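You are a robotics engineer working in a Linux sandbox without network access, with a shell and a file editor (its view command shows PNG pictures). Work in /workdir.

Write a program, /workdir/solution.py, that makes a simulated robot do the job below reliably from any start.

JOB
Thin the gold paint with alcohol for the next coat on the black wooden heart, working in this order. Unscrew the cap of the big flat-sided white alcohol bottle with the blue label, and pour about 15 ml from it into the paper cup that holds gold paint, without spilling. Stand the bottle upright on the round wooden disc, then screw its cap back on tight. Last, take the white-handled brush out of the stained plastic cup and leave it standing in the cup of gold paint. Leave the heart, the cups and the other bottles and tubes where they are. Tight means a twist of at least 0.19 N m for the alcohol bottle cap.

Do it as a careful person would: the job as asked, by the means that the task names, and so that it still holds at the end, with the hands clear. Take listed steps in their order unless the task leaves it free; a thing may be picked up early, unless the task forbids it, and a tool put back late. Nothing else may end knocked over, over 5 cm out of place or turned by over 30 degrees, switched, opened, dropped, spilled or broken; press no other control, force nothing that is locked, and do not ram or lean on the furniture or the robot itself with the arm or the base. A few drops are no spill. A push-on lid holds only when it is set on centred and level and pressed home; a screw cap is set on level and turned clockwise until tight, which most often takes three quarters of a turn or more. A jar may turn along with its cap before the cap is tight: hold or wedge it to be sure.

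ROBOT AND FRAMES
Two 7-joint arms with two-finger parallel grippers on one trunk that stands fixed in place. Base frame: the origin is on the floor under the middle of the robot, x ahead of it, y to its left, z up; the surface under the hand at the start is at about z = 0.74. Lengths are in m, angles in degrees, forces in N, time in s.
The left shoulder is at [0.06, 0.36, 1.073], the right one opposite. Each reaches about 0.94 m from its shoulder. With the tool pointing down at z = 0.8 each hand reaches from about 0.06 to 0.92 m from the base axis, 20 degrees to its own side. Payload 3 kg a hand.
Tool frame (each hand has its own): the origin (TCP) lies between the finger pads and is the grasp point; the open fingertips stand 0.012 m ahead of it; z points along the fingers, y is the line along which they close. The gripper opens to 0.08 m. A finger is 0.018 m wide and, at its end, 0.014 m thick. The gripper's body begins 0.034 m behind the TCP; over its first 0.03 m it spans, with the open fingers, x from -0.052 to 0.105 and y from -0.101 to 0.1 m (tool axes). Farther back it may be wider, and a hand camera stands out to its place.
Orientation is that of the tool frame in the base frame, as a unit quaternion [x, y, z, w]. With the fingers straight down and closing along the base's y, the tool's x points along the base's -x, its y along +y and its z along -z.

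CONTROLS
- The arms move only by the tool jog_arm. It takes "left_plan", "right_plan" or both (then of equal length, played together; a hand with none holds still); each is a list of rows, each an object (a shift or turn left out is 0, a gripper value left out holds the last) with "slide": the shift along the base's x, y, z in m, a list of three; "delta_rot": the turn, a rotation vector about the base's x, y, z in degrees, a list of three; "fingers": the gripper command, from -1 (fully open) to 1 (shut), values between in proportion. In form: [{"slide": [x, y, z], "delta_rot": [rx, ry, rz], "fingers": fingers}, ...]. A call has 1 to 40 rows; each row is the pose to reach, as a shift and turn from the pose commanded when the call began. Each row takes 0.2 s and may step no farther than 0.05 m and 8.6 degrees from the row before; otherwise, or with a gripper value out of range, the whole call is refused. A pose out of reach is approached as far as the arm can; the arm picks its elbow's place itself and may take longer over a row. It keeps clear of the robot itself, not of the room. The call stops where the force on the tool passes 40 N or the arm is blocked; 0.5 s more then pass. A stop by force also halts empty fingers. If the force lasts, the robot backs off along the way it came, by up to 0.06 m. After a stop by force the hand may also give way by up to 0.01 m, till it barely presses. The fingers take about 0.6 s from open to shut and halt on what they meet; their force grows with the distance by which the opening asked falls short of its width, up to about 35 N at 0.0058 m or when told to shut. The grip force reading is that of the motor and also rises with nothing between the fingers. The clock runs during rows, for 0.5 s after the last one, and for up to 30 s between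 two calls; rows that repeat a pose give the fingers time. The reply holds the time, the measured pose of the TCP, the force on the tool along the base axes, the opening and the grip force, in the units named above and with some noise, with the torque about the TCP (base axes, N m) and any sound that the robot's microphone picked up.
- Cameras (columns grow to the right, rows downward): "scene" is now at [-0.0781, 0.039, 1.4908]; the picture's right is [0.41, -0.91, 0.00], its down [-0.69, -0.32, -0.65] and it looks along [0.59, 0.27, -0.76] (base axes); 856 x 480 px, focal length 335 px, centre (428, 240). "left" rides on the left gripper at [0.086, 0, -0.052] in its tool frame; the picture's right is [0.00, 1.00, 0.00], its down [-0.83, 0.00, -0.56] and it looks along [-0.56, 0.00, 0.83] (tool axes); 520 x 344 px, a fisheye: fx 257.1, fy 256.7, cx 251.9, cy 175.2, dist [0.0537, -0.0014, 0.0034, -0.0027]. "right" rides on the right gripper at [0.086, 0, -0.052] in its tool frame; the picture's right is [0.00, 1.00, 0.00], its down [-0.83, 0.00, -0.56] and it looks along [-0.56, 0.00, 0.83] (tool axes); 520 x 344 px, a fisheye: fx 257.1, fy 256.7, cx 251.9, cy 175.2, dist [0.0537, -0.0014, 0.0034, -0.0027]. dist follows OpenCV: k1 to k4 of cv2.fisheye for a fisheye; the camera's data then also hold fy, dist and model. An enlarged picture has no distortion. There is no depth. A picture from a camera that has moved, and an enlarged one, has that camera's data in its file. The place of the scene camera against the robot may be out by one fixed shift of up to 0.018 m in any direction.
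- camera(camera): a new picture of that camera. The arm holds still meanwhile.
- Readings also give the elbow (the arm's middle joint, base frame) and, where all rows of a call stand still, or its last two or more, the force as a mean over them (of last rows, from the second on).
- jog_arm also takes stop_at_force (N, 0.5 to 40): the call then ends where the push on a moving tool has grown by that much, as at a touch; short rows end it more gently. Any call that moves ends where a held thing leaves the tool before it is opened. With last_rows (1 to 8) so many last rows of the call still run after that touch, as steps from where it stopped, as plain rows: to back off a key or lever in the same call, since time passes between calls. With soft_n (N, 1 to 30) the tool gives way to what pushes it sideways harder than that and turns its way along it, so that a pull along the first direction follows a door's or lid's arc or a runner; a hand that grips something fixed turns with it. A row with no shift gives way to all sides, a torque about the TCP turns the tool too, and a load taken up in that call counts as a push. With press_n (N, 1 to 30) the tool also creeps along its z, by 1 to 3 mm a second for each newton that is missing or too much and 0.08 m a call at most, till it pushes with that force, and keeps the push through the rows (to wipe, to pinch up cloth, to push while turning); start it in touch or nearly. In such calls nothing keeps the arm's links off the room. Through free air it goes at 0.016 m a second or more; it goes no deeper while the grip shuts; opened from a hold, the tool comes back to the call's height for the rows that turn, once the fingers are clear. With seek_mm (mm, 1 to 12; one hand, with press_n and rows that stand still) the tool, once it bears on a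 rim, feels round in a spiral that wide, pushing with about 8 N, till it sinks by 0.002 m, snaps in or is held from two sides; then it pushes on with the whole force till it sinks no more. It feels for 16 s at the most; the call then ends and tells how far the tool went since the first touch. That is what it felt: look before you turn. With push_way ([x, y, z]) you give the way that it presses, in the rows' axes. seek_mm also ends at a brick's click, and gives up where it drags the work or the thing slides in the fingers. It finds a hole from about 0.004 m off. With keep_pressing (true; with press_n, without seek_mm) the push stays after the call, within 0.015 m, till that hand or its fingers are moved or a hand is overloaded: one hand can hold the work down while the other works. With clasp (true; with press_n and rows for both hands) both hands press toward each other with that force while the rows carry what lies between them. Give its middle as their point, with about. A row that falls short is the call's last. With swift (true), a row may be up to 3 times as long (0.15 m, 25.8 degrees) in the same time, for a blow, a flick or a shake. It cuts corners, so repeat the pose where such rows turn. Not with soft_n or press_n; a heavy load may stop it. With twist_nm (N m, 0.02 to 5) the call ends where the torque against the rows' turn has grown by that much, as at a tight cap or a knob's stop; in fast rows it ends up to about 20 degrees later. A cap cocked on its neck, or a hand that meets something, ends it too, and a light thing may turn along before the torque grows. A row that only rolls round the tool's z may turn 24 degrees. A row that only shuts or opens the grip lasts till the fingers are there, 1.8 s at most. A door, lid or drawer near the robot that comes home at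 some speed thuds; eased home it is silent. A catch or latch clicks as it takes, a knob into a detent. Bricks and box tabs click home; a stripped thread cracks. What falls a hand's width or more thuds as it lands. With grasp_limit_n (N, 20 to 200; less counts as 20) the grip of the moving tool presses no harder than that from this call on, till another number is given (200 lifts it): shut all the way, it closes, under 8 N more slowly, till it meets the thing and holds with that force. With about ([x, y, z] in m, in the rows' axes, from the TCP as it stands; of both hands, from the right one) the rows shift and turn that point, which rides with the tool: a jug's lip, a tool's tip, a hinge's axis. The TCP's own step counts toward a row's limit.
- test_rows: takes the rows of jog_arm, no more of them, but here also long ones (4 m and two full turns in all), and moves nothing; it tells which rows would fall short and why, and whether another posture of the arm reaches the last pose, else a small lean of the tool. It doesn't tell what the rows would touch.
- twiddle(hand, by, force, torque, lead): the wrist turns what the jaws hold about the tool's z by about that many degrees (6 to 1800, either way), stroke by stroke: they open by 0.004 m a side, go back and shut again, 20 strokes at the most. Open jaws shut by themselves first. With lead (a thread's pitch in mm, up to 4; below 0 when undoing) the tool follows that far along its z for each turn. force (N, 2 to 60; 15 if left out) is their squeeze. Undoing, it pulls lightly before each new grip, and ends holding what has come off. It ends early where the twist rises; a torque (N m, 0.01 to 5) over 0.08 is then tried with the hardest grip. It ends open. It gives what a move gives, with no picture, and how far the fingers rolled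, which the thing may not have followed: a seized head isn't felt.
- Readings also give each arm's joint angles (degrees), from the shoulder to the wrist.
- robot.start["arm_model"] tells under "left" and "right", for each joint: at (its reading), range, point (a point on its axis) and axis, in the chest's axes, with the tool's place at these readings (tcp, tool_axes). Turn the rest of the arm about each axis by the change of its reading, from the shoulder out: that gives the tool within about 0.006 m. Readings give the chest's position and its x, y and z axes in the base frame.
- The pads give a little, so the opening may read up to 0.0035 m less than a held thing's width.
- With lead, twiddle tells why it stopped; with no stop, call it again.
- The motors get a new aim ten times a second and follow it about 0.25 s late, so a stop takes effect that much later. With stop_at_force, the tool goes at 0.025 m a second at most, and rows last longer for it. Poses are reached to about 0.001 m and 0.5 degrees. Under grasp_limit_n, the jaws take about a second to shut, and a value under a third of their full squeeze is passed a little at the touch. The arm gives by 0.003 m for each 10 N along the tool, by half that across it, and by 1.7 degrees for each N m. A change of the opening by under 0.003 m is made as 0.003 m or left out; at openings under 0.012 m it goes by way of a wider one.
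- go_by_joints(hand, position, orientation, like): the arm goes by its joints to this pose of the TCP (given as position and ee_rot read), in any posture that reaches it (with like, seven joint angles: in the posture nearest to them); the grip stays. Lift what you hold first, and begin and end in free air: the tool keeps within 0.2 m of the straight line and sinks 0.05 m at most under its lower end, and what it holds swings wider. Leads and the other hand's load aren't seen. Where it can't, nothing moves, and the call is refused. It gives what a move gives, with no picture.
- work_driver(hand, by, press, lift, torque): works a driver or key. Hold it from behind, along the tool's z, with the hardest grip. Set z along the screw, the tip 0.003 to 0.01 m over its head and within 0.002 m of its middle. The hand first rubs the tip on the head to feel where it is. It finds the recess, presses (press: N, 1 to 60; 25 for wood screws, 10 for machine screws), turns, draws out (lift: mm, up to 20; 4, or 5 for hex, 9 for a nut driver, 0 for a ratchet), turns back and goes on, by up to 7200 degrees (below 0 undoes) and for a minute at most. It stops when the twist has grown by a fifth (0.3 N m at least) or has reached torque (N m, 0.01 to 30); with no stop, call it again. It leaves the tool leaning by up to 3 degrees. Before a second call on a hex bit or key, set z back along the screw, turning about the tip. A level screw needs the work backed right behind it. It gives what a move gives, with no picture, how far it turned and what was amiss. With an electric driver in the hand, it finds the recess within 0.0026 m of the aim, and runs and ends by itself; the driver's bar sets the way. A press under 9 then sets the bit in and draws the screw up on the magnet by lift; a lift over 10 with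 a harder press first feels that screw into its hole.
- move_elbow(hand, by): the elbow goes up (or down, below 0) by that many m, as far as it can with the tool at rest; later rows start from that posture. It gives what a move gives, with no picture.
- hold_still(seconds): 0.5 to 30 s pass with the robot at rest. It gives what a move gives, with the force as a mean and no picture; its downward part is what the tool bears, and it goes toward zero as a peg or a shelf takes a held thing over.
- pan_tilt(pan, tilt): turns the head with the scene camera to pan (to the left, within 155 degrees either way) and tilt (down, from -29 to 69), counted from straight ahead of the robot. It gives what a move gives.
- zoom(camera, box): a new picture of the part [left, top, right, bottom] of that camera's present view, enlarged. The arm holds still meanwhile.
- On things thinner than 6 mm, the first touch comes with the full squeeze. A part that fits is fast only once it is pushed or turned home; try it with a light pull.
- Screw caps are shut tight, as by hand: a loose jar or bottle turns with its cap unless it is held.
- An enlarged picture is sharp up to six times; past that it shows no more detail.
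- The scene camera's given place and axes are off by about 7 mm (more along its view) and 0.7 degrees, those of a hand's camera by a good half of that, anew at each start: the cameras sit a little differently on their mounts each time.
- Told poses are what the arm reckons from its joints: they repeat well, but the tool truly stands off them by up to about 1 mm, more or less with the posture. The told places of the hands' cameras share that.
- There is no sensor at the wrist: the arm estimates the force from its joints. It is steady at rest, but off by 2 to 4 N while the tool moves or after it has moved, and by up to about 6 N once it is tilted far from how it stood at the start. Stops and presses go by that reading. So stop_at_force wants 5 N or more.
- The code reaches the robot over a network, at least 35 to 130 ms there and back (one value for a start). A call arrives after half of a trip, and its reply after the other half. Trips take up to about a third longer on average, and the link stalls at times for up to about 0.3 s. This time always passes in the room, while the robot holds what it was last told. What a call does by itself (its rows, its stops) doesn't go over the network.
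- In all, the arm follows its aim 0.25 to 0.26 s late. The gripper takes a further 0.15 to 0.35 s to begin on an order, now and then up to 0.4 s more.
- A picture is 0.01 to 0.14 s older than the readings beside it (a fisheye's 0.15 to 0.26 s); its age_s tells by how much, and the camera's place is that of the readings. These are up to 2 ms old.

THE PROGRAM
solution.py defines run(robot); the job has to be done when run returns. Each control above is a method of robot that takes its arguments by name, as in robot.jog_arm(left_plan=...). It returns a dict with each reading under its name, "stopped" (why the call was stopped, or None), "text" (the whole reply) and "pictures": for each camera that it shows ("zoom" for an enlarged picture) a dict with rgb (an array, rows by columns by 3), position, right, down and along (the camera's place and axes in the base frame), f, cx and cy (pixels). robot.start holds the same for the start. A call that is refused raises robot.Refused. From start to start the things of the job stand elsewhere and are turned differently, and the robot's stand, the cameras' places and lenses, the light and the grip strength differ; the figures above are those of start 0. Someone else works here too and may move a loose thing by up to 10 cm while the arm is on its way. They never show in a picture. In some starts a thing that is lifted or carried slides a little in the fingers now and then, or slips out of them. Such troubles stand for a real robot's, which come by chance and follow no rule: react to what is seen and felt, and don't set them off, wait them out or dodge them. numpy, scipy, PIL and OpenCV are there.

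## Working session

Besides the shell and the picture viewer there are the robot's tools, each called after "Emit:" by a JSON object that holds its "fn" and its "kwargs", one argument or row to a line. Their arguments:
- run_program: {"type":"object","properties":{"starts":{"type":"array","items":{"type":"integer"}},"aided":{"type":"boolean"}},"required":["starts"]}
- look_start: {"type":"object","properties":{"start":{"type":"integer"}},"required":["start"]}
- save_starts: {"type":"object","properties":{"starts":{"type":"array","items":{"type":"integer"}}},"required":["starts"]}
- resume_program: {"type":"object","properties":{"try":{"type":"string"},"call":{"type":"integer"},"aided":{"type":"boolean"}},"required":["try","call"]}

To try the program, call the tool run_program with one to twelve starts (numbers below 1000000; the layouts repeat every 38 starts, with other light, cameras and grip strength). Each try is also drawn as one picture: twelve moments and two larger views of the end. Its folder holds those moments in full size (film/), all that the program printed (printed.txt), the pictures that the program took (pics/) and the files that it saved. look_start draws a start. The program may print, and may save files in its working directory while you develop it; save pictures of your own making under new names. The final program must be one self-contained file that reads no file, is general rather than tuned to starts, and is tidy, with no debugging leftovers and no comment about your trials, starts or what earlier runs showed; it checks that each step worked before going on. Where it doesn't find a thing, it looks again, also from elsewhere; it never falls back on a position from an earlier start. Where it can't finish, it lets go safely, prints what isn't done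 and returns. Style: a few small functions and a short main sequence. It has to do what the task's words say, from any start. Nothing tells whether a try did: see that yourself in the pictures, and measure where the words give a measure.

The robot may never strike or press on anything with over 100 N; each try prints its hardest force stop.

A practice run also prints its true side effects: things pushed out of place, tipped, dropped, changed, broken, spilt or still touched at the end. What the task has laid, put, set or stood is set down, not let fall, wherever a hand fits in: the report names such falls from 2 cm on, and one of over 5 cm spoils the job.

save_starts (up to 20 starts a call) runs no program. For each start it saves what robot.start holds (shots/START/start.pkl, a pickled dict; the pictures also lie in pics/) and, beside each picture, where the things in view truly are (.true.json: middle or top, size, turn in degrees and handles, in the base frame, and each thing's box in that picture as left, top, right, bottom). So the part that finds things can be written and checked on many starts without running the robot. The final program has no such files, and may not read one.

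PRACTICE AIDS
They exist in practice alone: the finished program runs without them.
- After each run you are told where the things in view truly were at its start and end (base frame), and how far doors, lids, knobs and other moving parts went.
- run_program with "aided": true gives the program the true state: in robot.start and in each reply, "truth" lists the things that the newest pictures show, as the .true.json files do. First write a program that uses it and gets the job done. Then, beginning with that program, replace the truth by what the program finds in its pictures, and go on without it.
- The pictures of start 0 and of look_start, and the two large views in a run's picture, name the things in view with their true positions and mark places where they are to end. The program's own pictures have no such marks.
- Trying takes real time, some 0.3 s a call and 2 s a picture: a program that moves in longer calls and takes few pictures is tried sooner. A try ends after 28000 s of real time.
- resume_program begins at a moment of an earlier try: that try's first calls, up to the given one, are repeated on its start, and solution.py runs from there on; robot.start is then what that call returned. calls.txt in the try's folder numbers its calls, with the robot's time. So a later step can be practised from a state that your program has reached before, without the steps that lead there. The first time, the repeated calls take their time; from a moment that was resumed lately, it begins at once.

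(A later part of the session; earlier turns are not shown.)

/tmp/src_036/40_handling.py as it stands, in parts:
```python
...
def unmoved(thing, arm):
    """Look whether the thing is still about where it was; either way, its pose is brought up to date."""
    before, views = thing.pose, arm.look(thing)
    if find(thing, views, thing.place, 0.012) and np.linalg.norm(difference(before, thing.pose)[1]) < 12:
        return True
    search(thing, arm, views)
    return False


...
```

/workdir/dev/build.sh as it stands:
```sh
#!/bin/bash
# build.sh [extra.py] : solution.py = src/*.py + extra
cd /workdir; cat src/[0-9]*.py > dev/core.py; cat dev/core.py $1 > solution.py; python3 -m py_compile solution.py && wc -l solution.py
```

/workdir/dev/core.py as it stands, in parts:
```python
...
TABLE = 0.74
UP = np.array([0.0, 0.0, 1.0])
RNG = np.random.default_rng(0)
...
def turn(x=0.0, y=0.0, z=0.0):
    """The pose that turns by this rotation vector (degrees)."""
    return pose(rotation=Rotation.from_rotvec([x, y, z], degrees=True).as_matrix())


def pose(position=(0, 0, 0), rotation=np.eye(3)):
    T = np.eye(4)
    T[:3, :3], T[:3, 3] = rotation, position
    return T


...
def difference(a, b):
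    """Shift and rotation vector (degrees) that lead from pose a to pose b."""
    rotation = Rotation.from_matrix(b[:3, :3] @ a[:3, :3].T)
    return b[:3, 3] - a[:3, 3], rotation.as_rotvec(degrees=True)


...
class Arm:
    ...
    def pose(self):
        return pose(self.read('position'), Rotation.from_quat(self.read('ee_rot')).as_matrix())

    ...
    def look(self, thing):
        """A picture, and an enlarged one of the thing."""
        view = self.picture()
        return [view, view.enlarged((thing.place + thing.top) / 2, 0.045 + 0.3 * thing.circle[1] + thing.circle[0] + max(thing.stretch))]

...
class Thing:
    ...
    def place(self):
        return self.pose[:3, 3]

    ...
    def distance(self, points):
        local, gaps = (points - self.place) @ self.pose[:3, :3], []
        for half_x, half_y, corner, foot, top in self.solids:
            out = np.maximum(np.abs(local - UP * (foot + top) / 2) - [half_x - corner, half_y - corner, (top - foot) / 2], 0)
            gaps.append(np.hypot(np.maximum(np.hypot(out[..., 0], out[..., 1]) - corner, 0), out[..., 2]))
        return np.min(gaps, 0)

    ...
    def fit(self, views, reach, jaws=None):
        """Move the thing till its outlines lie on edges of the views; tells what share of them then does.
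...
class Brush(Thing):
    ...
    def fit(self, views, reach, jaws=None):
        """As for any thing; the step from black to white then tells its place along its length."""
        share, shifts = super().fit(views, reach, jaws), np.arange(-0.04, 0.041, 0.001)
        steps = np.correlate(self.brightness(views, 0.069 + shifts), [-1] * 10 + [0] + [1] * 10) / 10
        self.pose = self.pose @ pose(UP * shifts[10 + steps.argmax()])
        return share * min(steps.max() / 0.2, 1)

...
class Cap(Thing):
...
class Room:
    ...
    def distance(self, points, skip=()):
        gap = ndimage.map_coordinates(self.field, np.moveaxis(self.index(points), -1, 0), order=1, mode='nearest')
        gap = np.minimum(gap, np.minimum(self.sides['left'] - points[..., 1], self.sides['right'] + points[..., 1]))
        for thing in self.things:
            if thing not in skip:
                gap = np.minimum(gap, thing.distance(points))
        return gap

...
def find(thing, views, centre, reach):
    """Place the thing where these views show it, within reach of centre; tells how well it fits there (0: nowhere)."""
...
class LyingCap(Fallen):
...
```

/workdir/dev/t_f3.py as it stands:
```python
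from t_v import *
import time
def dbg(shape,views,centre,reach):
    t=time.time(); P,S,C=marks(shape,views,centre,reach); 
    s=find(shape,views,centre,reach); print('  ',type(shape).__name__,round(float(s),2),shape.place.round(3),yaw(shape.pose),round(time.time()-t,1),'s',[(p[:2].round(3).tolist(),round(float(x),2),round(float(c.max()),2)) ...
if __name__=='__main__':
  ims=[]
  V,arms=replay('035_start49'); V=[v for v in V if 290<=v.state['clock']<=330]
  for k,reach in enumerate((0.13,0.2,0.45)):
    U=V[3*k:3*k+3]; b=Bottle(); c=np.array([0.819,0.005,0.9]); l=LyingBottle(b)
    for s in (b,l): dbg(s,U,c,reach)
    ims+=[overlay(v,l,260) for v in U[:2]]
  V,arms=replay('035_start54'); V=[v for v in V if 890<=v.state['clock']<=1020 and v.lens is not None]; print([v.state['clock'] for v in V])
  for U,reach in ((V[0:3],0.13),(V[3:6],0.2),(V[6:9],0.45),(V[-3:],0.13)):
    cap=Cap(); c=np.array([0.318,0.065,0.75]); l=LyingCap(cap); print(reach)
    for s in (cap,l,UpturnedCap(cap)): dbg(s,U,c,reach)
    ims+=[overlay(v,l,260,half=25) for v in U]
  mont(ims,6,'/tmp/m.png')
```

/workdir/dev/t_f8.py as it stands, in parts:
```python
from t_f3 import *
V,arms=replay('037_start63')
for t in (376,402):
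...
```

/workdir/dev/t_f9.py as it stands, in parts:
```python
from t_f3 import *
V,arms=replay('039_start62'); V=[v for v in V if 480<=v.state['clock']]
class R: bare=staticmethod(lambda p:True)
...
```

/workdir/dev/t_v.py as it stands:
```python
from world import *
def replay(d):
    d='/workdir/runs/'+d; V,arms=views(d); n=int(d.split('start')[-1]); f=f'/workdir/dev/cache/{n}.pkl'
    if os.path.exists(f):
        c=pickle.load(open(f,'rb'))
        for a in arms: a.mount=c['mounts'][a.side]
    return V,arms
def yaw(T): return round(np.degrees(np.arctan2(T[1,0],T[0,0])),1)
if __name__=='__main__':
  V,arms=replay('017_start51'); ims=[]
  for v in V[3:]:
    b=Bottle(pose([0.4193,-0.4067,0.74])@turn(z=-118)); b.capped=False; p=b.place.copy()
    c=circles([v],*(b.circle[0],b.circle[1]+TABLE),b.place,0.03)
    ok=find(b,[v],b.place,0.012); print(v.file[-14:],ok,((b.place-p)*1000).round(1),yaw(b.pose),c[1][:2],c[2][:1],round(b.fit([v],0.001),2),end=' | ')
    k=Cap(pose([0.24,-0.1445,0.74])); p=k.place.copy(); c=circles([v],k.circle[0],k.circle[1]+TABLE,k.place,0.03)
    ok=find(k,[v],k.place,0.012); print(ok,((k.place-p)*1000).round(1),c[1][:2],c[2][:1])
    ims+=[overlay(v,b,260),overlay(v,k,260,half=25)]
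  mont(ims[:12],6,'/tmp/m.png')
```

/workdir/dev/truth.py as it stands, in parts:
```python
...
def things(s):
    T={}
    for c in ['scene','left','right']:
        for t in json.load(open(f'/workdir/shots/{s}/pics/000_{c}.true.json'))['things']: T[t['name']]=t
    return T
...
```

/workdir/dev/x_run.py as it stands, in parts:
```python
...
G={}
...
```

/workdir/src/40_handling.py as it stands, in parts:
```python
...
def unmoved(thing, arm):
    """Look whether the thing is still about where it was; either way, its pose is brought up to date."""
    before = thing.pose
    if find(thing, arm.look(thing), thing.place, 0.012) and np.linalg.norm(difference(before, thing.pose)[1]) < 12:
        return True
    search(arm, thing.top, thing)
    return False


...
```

View /tmp/m.png

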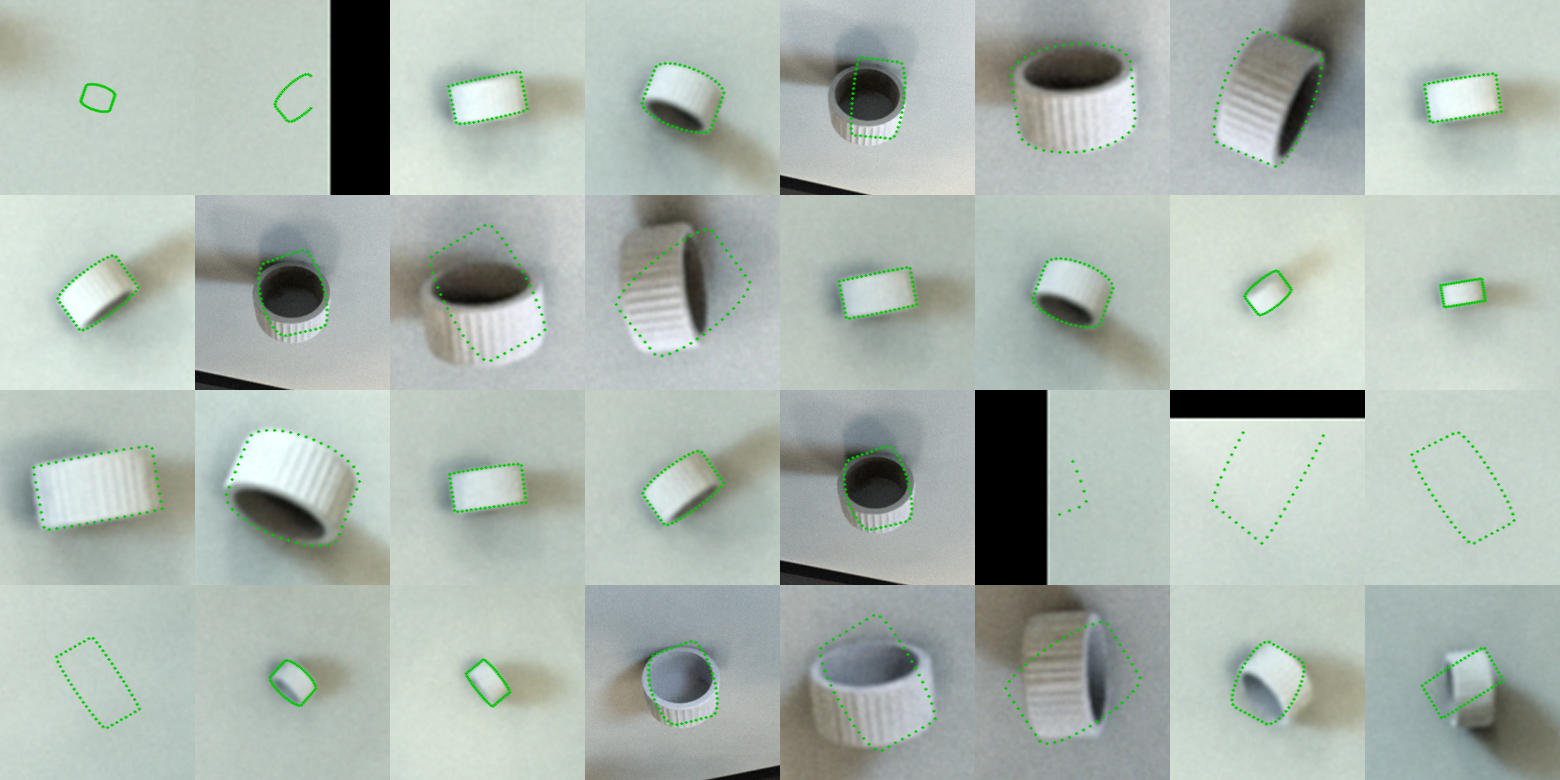

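```bash
cd /workdir; cat > /tmp/e.py <<'E'
import sys; sys.path.insert(0,'/tmp'); from sub import *
sub('40_handling.py','''    before = thing.pose
    if find(thing, arm.look(thing), thing.place, 0.012) and np.linalg.norm(difference(before, thing.pose)[1]) < 12:
        return True
''','''    before, views = thing.pose, arm.look(thing)
    seen = thing.fit(views, 0.003) > thing.least - 0.15 if thing.lost else find(thing, views, thing.place, 0.012)
    if seen and np.linalg.norm(difference(before, thing.pose)[1]) < 12:
        return True
''')
E
python3 /tmp/e.py; dev/build.sh; cat > dev/t_f10.py <<'E'
from t_f3 import *
for run,cases in (('039_start62',[(565,.299,-.398,-147),(620,.299,-.398,-150),(734,.299,-.398,-151),(845,.319,-.231,151),(565,.33,-.398,-147),(620,.299,-.37,-150)]),('037_start63',[(t,.508,-.471,40.4) for t in(330,353,376,402,513,610)]+[(513,.497,-.439,-176),(765,.497,-.439,-176)])):
  V,arms=replay(run)
  for t,x,y,a in cases:
    U=[v for v in V if round(v.state['clock'])==t]; l=LyingCap(Cap()); l.pose=pose([x,y,TABLE])@turn(z=a); print(t,round(l.fit(U,0.003),2),l.place.round(4),yaw(l.pose))
E
/tmp/py t_f10.py
```

```text
2012 solution.py
565 0.77 [ 0.2996 -0.3992  0.74  ] -147.6
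620 0.82 [ 0.2994 -0.3994  0.74  ] -148.5
734 0.81 [ 0.2997 -0.3994  0.74  ] -148.6
845 0.81 [ 0.3184 -0.2315  0.74  ] 149.3
565 0.21 [ 0.3297 -0.3988  0.74  ] -148.8
620 0.2 [ 0.2984 -0.3701  0.74  ] -153.8
330 0.73 [ 0.5073 -0.4727  0.74  ] 40.9
353 0.78 [ 0.5072 -0.4725  0.74  ] 40.9
376 0.55 [ 0.5081 -0.4722  0.74  ] 38.2
402 0.69 [ 0.508  -0.4721  0.74  ] 41.0
513 0.88 [ 0.5084 -0.4717  0.74  ] 40.9
610 0.64 [ 0.5082 -0.472   0.74  ] 41.2
513 0.3 [ 0.498  -0.4394  0.74  ] -166.1
765 0.38 [ 0.498  -0.4394  0.74  ] -166.0
```

```bash
cd /workdir; cat > /tmp/e.py <<'E'
import sys; sys.path.insert(0,'/tmp'); from sub import *
sub('40_handling.py',"thing.fit(views, 0.003) > thing.least - 0.15 if","thing.fit(views, 0.003) > 0.85 * thing.least if")
E
python3 /tmp/e.py; grep -l "has been moved\|does not stay" runs/*/printed.txt; cat dev/t_tr.py; ls runs | wc -l; python3 - <<'E'
import json,glob,numpy as np
# any jump in the truth of the job's loose things
for f in sorted(glob.glob('/workdir/runs/*/log.jsonl')):
    first={};out=set(); n=0
    for l in open(f):
        e=json.loads(l); T=e['r'].get('truth') or e.get('truth') or []
        if isinstance(T,dict): T=T.values()
        for t in T:
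            n+=1
            if not isinstance(t,dict) or 'centre' not in t: continue
            nm=t['name']
            if nm in('portion cup','tube cap') or 'alcohol' in nm or 'art brush' in nm: continue
            c=np.array(t['centre']); first.setdefault(nm,c)
            if np.linalg.norm(c-first[nm])>0.012: out.add(nm)
    if out: print(f.split('/')[-2],out)
E
```

```text
runs/018_start51/printed.txt
runs/022_start43/printed.txt
runs/022_start46/printed.txt
runs/022_start51/printed.txt
runs/022_start55/printed.txt
runs/026_start51/printed.txt
runs/026_start61/printed.txt
runs/033_start112/printed.txt
runs/037_start63/printed.txt
import sys,json
L=[json.loads(l) for l in open(f'/workdir/runs/{sys.argv[1]}/log.jsonl')]; last=None; c=0
for i,e in enumerate(L):
    c=e['r'].get('clock',c)
    for t in e['r'].get('truth') or []:
        if t['name']==sys.argv[2] and (t['centre'],t['tilt'])!=last: last=(t['centre'],t['tilt']); print(i,c,t['centre'],t['yaw'],t['tilt'])
103
007_start13 {'gold paint cup'}
009_start13 {'gold paint cup'}
014_start51 {'tote lid'}
015_start51 {'tote lid'}
017_start51 {'tote lid'}
017_start55 {'clean paper cup'}
018_start43 {'tote lid', 'storage tote'}
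018_start51 {'tote lid'}
019_start43 {'tote lid'}
019_start51 {'tote lid'}
019_start55 {'clean paper cup'}
023_start55 {'round blank'}
026_start43 {'tote lid', 'red paint tube', 'stained cup'}
026_start47 {'tote lid'}
026_start51 {'tote lid'}
026_start55 {'clean paper cup'}
026_start61 {'tote lid', 'storage tote'}
032_start41 {'clean paper cup', 'clean stick', 'tote lid'}
032_start47 {'tote lid'}
032_start61 {'tote lid'}
032_start64 {'clean paper cup'}
032_start74 {'clean paper cup', 'tote lid'}
032_start75 {'clean paper cup'}
033_start112 {'tote lid', 'clean stick', 'clean paper cup'}
033_start113 {'clean paper cup', 'clean stick', 'tote lid'}
033_start77 {'tote lid'}
033_start88 {'clean paper cup', 'storage tote', 'tote lid'}
033_start98 {'tote lid'}
034_start112 {'clean paper cup', 'tote lid'}
034_start40 {'clean paper cup', 'tote lid'}
034_start42 {'tote lid'}
034_start44 {'tote lid'}
034_start60 {'tote lid'}
034_start75 {'clean paper cup'}
035_start45 {'clean paper cup', 'tote lid'}
035_start48 {'tote lid'}
035_start49 {'tote lid', 'clean paper cup'}
035_start52 {'tote lid'}
035_start53 {'clean paper cup', 'tote lid'}
035_start54 {'clean paper cup', 'tote lid'}
036_start56 {'clean paper cup', 'tote lid'}
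036_start57 {'tote lid'}
036_start58 {'tote lid'}
036_start59 {'tote lid'}
036_start62 {'clean paper cup', 'tote lid'}
036_start63 {'clean paper cup', 'tote lid'}
037_start55 {'clean paper cup'}
037_start56 {'tote lid'}
037_start57 {'tote lid', 'red paint cup', 'red stir stick'}
037_start59 {'tote lid'}
037_start63 {'tote lid'}
038_start56 {'tote lid'}
038_start57 {'tote lid'}
038_start63 {'tote lid'}
039_start57 {'tote lid'}
039_start63 {'tote lid'}
```

```bash
cd /workdir; python3 dev/t_tr.py 023_start55 'round blank'; python3 dev/t_tr.py 026_start43 'stained cup'; python3 dev/t_tr.py 037_start57 'red paint cup'; python3 - <<'E'
import json,glob,numpy as np
# bottle jumps before the first grasp
for f in sorted(glob.glob('/workdir/runs/0[123]*/log.jsonl')):
    first=None; c=0
    for l in open(f):
        e=json.loads(l); r=e['r']; c=r.get('clock',c)
        if max(r.get('left_grip_force',0),r.get('right_grip_force',0))>15: break
        for t in r.get('truth') or []:
            if t['name']=='alcohol bottle':
                p=np.array(t['centre']); first=p if first is None else first
                if np.linalg.norm(p-first)>0.005: print(f.split('/')[-2],c,first,p); first=p
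E
```

```text
0 501.1 [0.91, -0.36, 0.743] 123.0 0
3 505.0 [0.911, -0.36, 0.743] 123.0 0
4 508.7 [0.911, -0.359, 0.743] 122.0 0
11 521.3 [0.912, -0.359, 0.743] 122.0 0
13 523.5 [0.911, -0.359, 0.743] 122.0 0
17 530.1 [0.912, -0.359, 0.743] 122.0 0
18 534.7 [0.912, -0.36, 0.743] 122.0 0
20 536.9 [0.912, -0.359, 0.743] 122.0 0
24 544.5 [0.913, -0.36, 0.743] 122.0 0
25 548.4 [0.913, -0.359, 0.743] 122.0 0
31 558.3 [0.914, -0.36, 0.743] 122.0 0
39 574.6 [0.915, -0.36, 0.743] 121.0 0
41 576.9 [0.914, -0.36, 0.743] 121.0 0
45 583.2 [0.915, -0.36, 0.743] 121.0 0
53 600.0 [0.916, -0.36, 0.743] 121.0 0
55 602.2 [0.915, -0.36, 0.743] 121.0 0
59 609.0 [0.916, -0.36, 0.743] 121.0 0
66 621.4 [0.917, -0.36, 0.743] 121.0 0
73 635.6 [0.918, -0.36, 0.743] 120.0 0
81 651.8 [0.919, -0.36, 0.743] 120.0 0
90 664.3 [0.92, -0.36, 0.743] 119.0 0
94 670.4 [0.92, -0.359, 0.743] 119.0 0
101 680.3 [0.921, -0.359, 0.743] 118.0 0
108 689.4 [0.922, -0.359, 0.743] 118.0 0
111 692.9 [0.922, -0.358, 0.743] 118.0 0
11 47.4 [0.822, 0.108, 0.771] -21.0 0
167 341.5 [0.844, 0.095, 0.771] 37.0 0
1 6.1 [0.585, 0.061, 0.768] -6.0 0
180 299.7 [0.598, 0.048, 0.768] 9.0 0
```

```bash
cd /workdir; cp dev/x_run.py dev/x_move.py; cat >> dev/x_move.py <<'E'

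def shove(*things):
    room=G['arms'][0].room; t=things[0]; r=max(t.solids[0][:2])+0.012
    for _ in range(400):
        d=turn(z=RNG.uniform(0,360))[:3,0]*RNG.uniform(0.04,0.1); p=t.place+d
        if room.distance(p[None]+0.012*UP,things)[0]>r and p[0]>0.2 and np.linalg.norm(p[:2])<0.93:
            for x in things: x.pose=pose(d)@x.pose
            print('SHOVE',t.name[:6],d[:2].round(2),end=' '); return
_att=attempt
def attempt(step,arms,things):
    k=G.get('k',-1)+1; bottle,cap,cup,disc,brush,tumbler=things
    if k==1: shove(bottle)
    if k==2: shove(cup); shove(bottle)
    if k==3: shove(disc)
    if k==4: shove(cap)
    if k==5: shove(tumbler,brush); shove(cup)
    return _att(step,arms,things)
E
dev/build.sh dev/x_move.py
```

```text
2132 solution.py
```

Emit:
{"fn": "run_program", "kwargs": {
  "starts": [66,67,68,57],
  "aided": true
}}

```text
start 66: the program ran to its end; ended at 1361 s after 760 calls; force stops 0; side effects: none; picture: runs/040_start66/film.png
truly, at the start (base frame, m): alcohol bottle middle [0.965, 0.324, 0.823], turned 155.0 degrees; gold paint cup middle [0.515, 0.32, 0.768], turned -87.0 degrees; round blank middle [0.297, 0.194, 0.743], turned -4.0 degrees; art brush middle [0.822, 0.233, 0.814], turned 179.0 degrees; pearl paint flip lid middle [0.557, 0.002, 0.836], turned to -0.0 degrees (shut 0.0, open 150.0); pearl paint cap middle [0.557, 0.002, 0.824], turned -5.0 degrees; gold paint flip lid middle [0.532, -0.054, 0.836], turned to -0.0 degrees (shut 0.0, open 150.0); gold paint cap middle [0.532, -0.054, 0.824], turned -1.0 degrees; pearl paint bottle middle [0.557, 0.002, 0.784], turned -5.0 degrees; red stir stick middle [0.577, 0.146, 0.791], turned -20.0 degrees; gold paint bottle middle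 [0.532, -0.054, 0.784], turned -1.0 degrees; portion cup middle [0.694, -0.07, 0.766], turned 161.0 degrees; red paint cup middle [0.585, 0.161, 0.768], turned -6.0 degrees; silver stir stick middle [0.732, 0.204, 0.791], turned 87.0 degrees; red paint tube middle [0.623, 0.26, 0.83], turned 173.0 degrees; tote lid middle [0.525, 0.745, 0.886], turned -90.0 degrees
truly, at the end (base frame, m): alcohol bottle middle [0.297, 0.194, 0.829], turned 121.0 degrees; gold paint cup middle [0.515, 0.32, 0.768], turned -87.0 degrees; round blank middle [0.297, 0.194, 0.743], turned -4.0 degrees; art brush middle [0.822, 0.233, 0.814], turned 179.0 degrees; tote lid middle [0.525, 0.745, 0.886], turned -90.0 degrees
truly, parts that move: pearl paint flip lid turns from 0 (shut) to 150 (open) degrees: -0 at the start, -0 to -0 on the way, -0 at the end; gold paint flip lid turns from 0 (shut) to 150 (open) degrees: -0 at the start, -0 to -0 on the way, -0 at the end; alcohol sprayer trigger turns from 0 (shut) to 20 (open) degrees: -0 at the start, -0 to -0 on the way, -0 at the end; medium pump slides from 0 (shut) to 13 (open) mm: -0 at the start, -0 to -0 on the way, -0 at the end; heat tool switch turns from 9 (shut) to -9 (open) degrees: 9 at the start, 9 to 9 on the way, 9 at the end; box lid turns from 0 (shut) to 170 (open) degrees: -0 at the start, -0 to -0 on the way, -0 at the end
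[1 t=232] SHOVE cup of [-0.09 -0.01] SHOVE alcoho [-0.03 -0.07] [2 t=499] close Bottle:0.00 search Bottle:0.60 (1) t=570 -> Bottle err 1 at [0.497, -0.217, 0.823] tilt 0; close Cup:0.00 search Cup:0.57 (1) t=637 -> Cup; dose right [10. 60.] 83.9:6.1/5.1 83.7:9.5/8.9 84.1:14.7/13.9 83.1:15.8/15.3 paint 12.7 h 0.03 final [17.6] SHOVE wooden [-0.08 -0.07] [3 t=806] close Disc:0.00 search Disc:0.75 (1) t=832 -> Disc; close Bottle:0.00 search Bottle:0.67 (1) t=884 -> Bottle err 1 at [0.297, 0.194, 0.829] tilt 0; SHOVE cap [ 0.08 -0.04] [4 t=886] close Cap:0.00 search Cap:0.66 (1) t=916 -> Cap err 2 at [0.336, -0.104, 0.747] tilt 0; < close_bottle steady over_cap travel t=944> Trouble: the right arm finds no clear way.
< close_bottle steady over_cap travel t=1016> Trouble: the right arm finds no clear way.
< close_bottle steady over_cap travel t=1094> Trouble: the right arm finds no clear way.
< close_bottle steady over_cap travel t=1169> Trouble: the right arm finds no clear way.
< close_bottle steady over_cap travel t=1243> Trouble: the right arm finds no clear way.
< close_bottle steady over_cap travel t=1318> Trouble: the right arm finds no clear way.
Not done: screw the cap on; stand the brush in the gold paint

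start 67: the program ran to its end; ended at 1188 s after 739 calls; force stops 0; side effects: none; picture: runs/040_start67/film.png
truly, at the start (base frame, m): alcohol bottle middle [0.946, -0.217, 0.823], turned 4.0 degrees; gold paint cup middle [0.52, 0.003, 0.768], turned 145.0 degrees; round blank middle [0.288, -0.187, 0.743], turned -143.0 degrees; art brush middle [0.822, -0.067, 0.814], turned 179.0 degrees; gold paint flip lid middle [0.532, -0.354, 0.836], turned to -0.0 degrees (shut 0.0, open 150.0); pearl paint flip lid middle [0.557, -0.298, 0.836], turned to -0.0 degrees (shut 0.0, open 150.0); gold paint cap middle [0.532, -0.354, 0.824], turned -1.0 degrees; pearl paint cap middle [0.557, -0.298, 0.824], turned -5.0 degrees; gold paint bottle middle [0.532, -0.354, 0.784], turned -1.0 degrees; pearl paint bottle middle [0.557, -0.298, 0.784], turned -5.0 degrees; red stir stick middle [0.577, -0.154, 0.791], turned -20.0 degrees; portion cup middle [0.694, -0.371, 0.766], turned 161.0 degrees; red paint tube middle [0.623, -0.04, 0.83], turned 173.0 degrees; texture paste tube middle [0.68, -0.011, 0.837], turned 169.0 degrees; red paint cup middle [0.585, -0.139, 0.768], turned -6.0 degrees; portion cup middle [0.691, -0.499, 0.766], turned 157.0 degrees
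truly, at the end (base frame, m): alcohol bottle middle [0.288, -0.189, 0.829], turned -50.0 degrees; gold paint cup middle [0.52, 0.003, 0.768], turned 145.0 degrees; round blank middle [0.288, -0.186, 0.743], turned -143.0 degrees; art brush middle [0.822, -0.067, 0.814], turned 179.0 degrees; tote lid middle [0.525, 0.445, 0.886], turned -90.0 degrees
truly, parts that move: gold paint flip lid turns from 0 (shut) to 150 (open) degrees: -0 at the start, -0 to -0 on the way, -0 at the end; pearl paint flip lid turns from 0 (shut) to 150 (open) degrees: -0 at the start, -0 to -0 on the way, -0 at the end; alcohol sprayer trigger turns from 0 (shut) to 20 (open) degrees: -0 at the start, -0 to -0 on the way, -0 at the end
[1 t=246] SHOVE cup of [-0.08  0.02] SHOVE alcoho [ 0.02 -0.05] [2 t=502] close Bottle:0.00 search Bottle:0.53 (1) t=563 -> Bottle err 0 at [0.425, -0.059, 0.823] tilt 0; < pour pour take_up take approach travel t=563> Trouble: the left arm finds no clear way.
close Cup:0.00 search Cup:0.47 (1) t=675 -> Cup; dose right [70.  0.] slid alcoh 6 t=711 err 3>3 tilt -1; 72.2:0.9/0.0 81.7:1.9/0.9 82.3:6.8/6.1 82.6:9.1/9.3 83.0:7.1/10.6 83.5:20.0/19.0 paint 12.1 h 0.035 final [15.3] SHOVE wooden [ 0.04 -0.09] [3 t=860] close Disc:0.00 search Disc:0.68 (1) t=905 -> Disc; slid alcoh 4 t=918 err 4>1 tilt 0; close Bottle:0.00 search Bottle:0.60 (1) t=958 -> Bottle err 0 at [0.287, -0.189, 0.829] tilt 0; SHOVE cap [-0.    0.08] [4 t=960] close Cap:0.00 search Cap:0.49 (1) t=990 -> Cap err 1 at [0.397, -0.316, 0.747] tilt 0; pecks 1 off(tool) [-0.4 -0.2 -0.1] z 4.4 screwed 458 two SHOVE staine [0.07 0.07] SHOVE cup of [-0.07 -0.06] [5 t=1147] < move_brush approach travel t=1149> Trouble: the right arm finds no clear way.
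< move_brush approach travel t=1156> Trouble: the right arm finds no clear way.
< move_brush approach travel t=1163> Trouble: the right arm finds no clear way.
< move_brush approach travel t=1170> Trouble: the right arm finds no clear way.
< move_brush approach travel t=1176> Trouble: the right arm finds no clear way.
< move_brush approach travel t=1183> Trouble: the right arm finds no clear way.
Not done: stand the brush in the gold paint

start 68: the program ran to its end; ended at 767 s after 389 calls; force stops 0; side effects: none; picture: runs/040_start68/film.png
truly, at the start (base frame, m): alcohol bottle middle [0.931, -0.125, 0.823], turned -100.0 degrees; gold paint cup middle [0.676, -0.101, 0.768], turned 91.0 degrees; round blank middle [0.294, -0.269, 0.743], turned -172.0 degrees; art brush middle [0.822, 0.033, 0.814], turned 179.0 degrees; texture paste tube middle [0.68, 0.089, 0.837], turned 169.0 degrees; red paint tube middle [0.623, 0.06, 0.83], turned 173.0 degrees; gold paint flip lid middle [0.532, -0.254, 0.836], turned to -0.0 degrees (shut 0.0, open 150.0); tube cap middle [0.68, 0.089, 0.754], turned 169.0 degrees; gold paint cap middle [0.532, -0.254, 0.824], turned -1.0 degrees; silver stir stick middle [0.732, 0.004, 0.791], turned 87.0 degrees; tube cap middle [0.623, 0.06, 0.751], turned 173.0 degrees; pearl paint flip lid middle [0.557, -0.198, 0.836], turned to -0.0 degrees (shut 0.0, open 150.0); silver paint cup middle [0.714, 0.005, 0.768], turned -14.0 degrees; pearl paint cap middle [0.557, -0.198, 0.824], turned -5.0 degrees; red stir stick middle [0.577, -0.054, 0.791], turned -20.0 degrees; red paint cup middle [0.585, -0.039, 0.768], turned -6.0 degrees
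truly, at the end (base frame, m): alcohol bottle middle [0.342, 0.024, 0.823], turned -161.0 degrees; gold paint cup middle [0.676, -0.101, 0.768], turned 91.0 degrees; round blank middle [0.294, -0.269, 0.743], turned -172.0 degrees; art brush middle [0.822, 0.033, 0.814], turned 179.0 degrees; tote lid middle [0.525, 0.545, 0.886], turned -90.0 degrees
truly, parts that move: gold paint flip lid turns from 0 (shut) to 150 (open) degrees: -0 at the start, -0 to -0 on the way, -0 at the end; pearl paint flip lid turns from 0 (shut) to 150 (open) degrees: -0 at the start, -0 to -0 on the way, -0 at the end; alcohol sprayer trigger turns from 0 (shut) to 20 (open) degrees: -0 at the start, -0 to -0 on the way, -0 at the end; medium pump slides from 0 (shut) to 13 (open) mm: -0 at the start, -0 to -0 on the way, -0 at the end
SHOVE alcoho [-0.05  0.01] [1 t=256] close Bottle:0.00 search Bottle:0.68 (1) t=318 -> Bottle err 1 at [0.931, -0.125, 0.823] tilt 0; SHOVE cup of [0.09 0.  ] SHOVE alcoho [0.02 0.05] [2 t=552] < pour pour take_up take approach travel t=583> Trouble: the left arm finds no clear way.
< pour pour take_up take approach travel t=619> Trouble: the left arm finds no clear way.
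< pour pour take_up take approach travel t=655> Trouble: the left arm finds no clear way.
< pour pour take_up take approach travel t=691> Trouble: the left arm finds no clear way.
< pour pour take_up take approach travel t=727> Trouble: the left arm finds no clear way.
< pour pour take_up take approach travel t=762> Trouble: the left arm finds no clear way.
Not done: pour 15 ml into the gold paint; stand the bottle on the disc; screw the cap on; stand the brush in the gold paint

start 57: the program ran to its end; ended at 1010 s after 573 calls; force stops 0; side effects: none; picture: runs/040_start57/film.png
truly, at the start (base frame, m): alcohol bottle middle [0.872, 0.204, 0.823], turned 90.0 degrees; gold paint cup middle [0.512, 0.179, 0.768], turned 50.0 degrees; round blank middle [0.255, -0.141, 0.743], turned -92.0 degrees; art brush middle [0.822, 0.133, 0.814], turned 179.0 degrees; pearl paint flip lid middle [0.557, -0.098, 0.836], turned to -0.0 degrees (shut 0.0, open 150.0); gold paint flip lid middle [0.532, -0.154, 0.836], turned to -0.0 degrees (shut 0.0, open 150.0); tote lid middle [0.525, 0.645, 0.886], turned -90.0 degrees; pearl paint cap middle [0.557, -0.098, 0.824], turned -5.0 degrees; gold paint cap middle [0.532, -0.154, 0.824], turned -1.0 degrees; texture paste tube middle [0.68, 0.189, 0.837], turned 169.0 degrees; red paint tube middle [0.623, 0.16, 0.83], turned 173.0 degrees; pearl paint bottle middle [0.557, -0.098, 0.784], turned -5.0 degrees; gold paint bottle middle [0.532, -0.154, 0.784], turned -1.0 degrees; red stir stick middle [0.577, 0.046, 0.791], turned -20.0 degrees; portion cup middle [0.694, -0.171, 0.766], turned 161.0 degrees; tube cap middle [0.68, 0.189, 0.754], turned 169.0 degrees
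truly, at the end (base frame, m): alcohol bottle middle [0.256, -0.139, 0.829], turned -167.0 degrees; gold paint cup middle [0.511, 0.179, 0.768], turned 50.0 degrees; round blank middle [0.255, -0.141, 0.743], turned -92.0 degrees; art brush middle [0.538, 0.191, 0.812], turned 135.0 degrees; tote lid middle [0.525, 0.645, 0.886], turned -90.0 degrees
truly, parts that move: pearl paint flip lid turns from 0 (shut) to 150 (open) degrees: -0 at the start, -0 to -0 on the way, -0 at the end; gold paint flip lid turns from 0 (shut) to 150 (open) degrees: -0 at the start, -0 to -0 on the way, -0 at the end; box lid turns from 0 (shut) to 170 (open) degrees: -0 at the start, -0 to -0 on the way, -0 at the end
SHOVE alcoho [-0.09 -0.02] [1 t=8] close Bottle:0.00 search Bottle:0.53 (1) t=67 -> Bottle err 1 at [0.872, 0.204, 0.823] tilt 0; SHOVE cup of [-0.05 -0.08] SHOVE alcoho [-0.04 -0.01] [2 t=286] close Bottle:0.00 search Bottle:0.55 (1) t=348 -> Bottle err 1 at [0.524, -0.244, 0.823] tilt 0; close Cup:0.00 search Cup:0.57 (1) t=411 -> Cup; dose right [80.  0.] slid alcoh 4 t=453 err 2>3 tilt -1; 83.9:0.9/0.0 84.9:6.4/5.6 85.1:8.8/8.8 85.6:14.3/13.5 84.8:15.7/15.3 paint 12.1 h 0.034 final [17.5] SHOVE wooden [-0.01 -0.09] [3 t=581] close Disc:0.00 search Disc:0.67 (1) t=629 -> Disc; SHOVE cap [-0.04  0.03] [4 t=665] close Cap:0.00 search Cap:0.65 (1) t=698 -> Cap err 1 at [0.353, -0.275, 0.747] tilt 0; pecks 1 off(tool) [-0.4 -0.  -0.2] z 4.8 screwed 458 two SHOVE staine [ 0.03 -0.08] SHOVE cup of [-0.02 -0.09] [5 t=882] close Tumbler:0.00 search Tumbler:0.45 (1) t=914 -> Tumbler; close Cup:0.00 search Cup:0.64 (1) t=970 -> Cup; slid brush 4 t=988 err 2>3 tilt 1; The job is done.
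```

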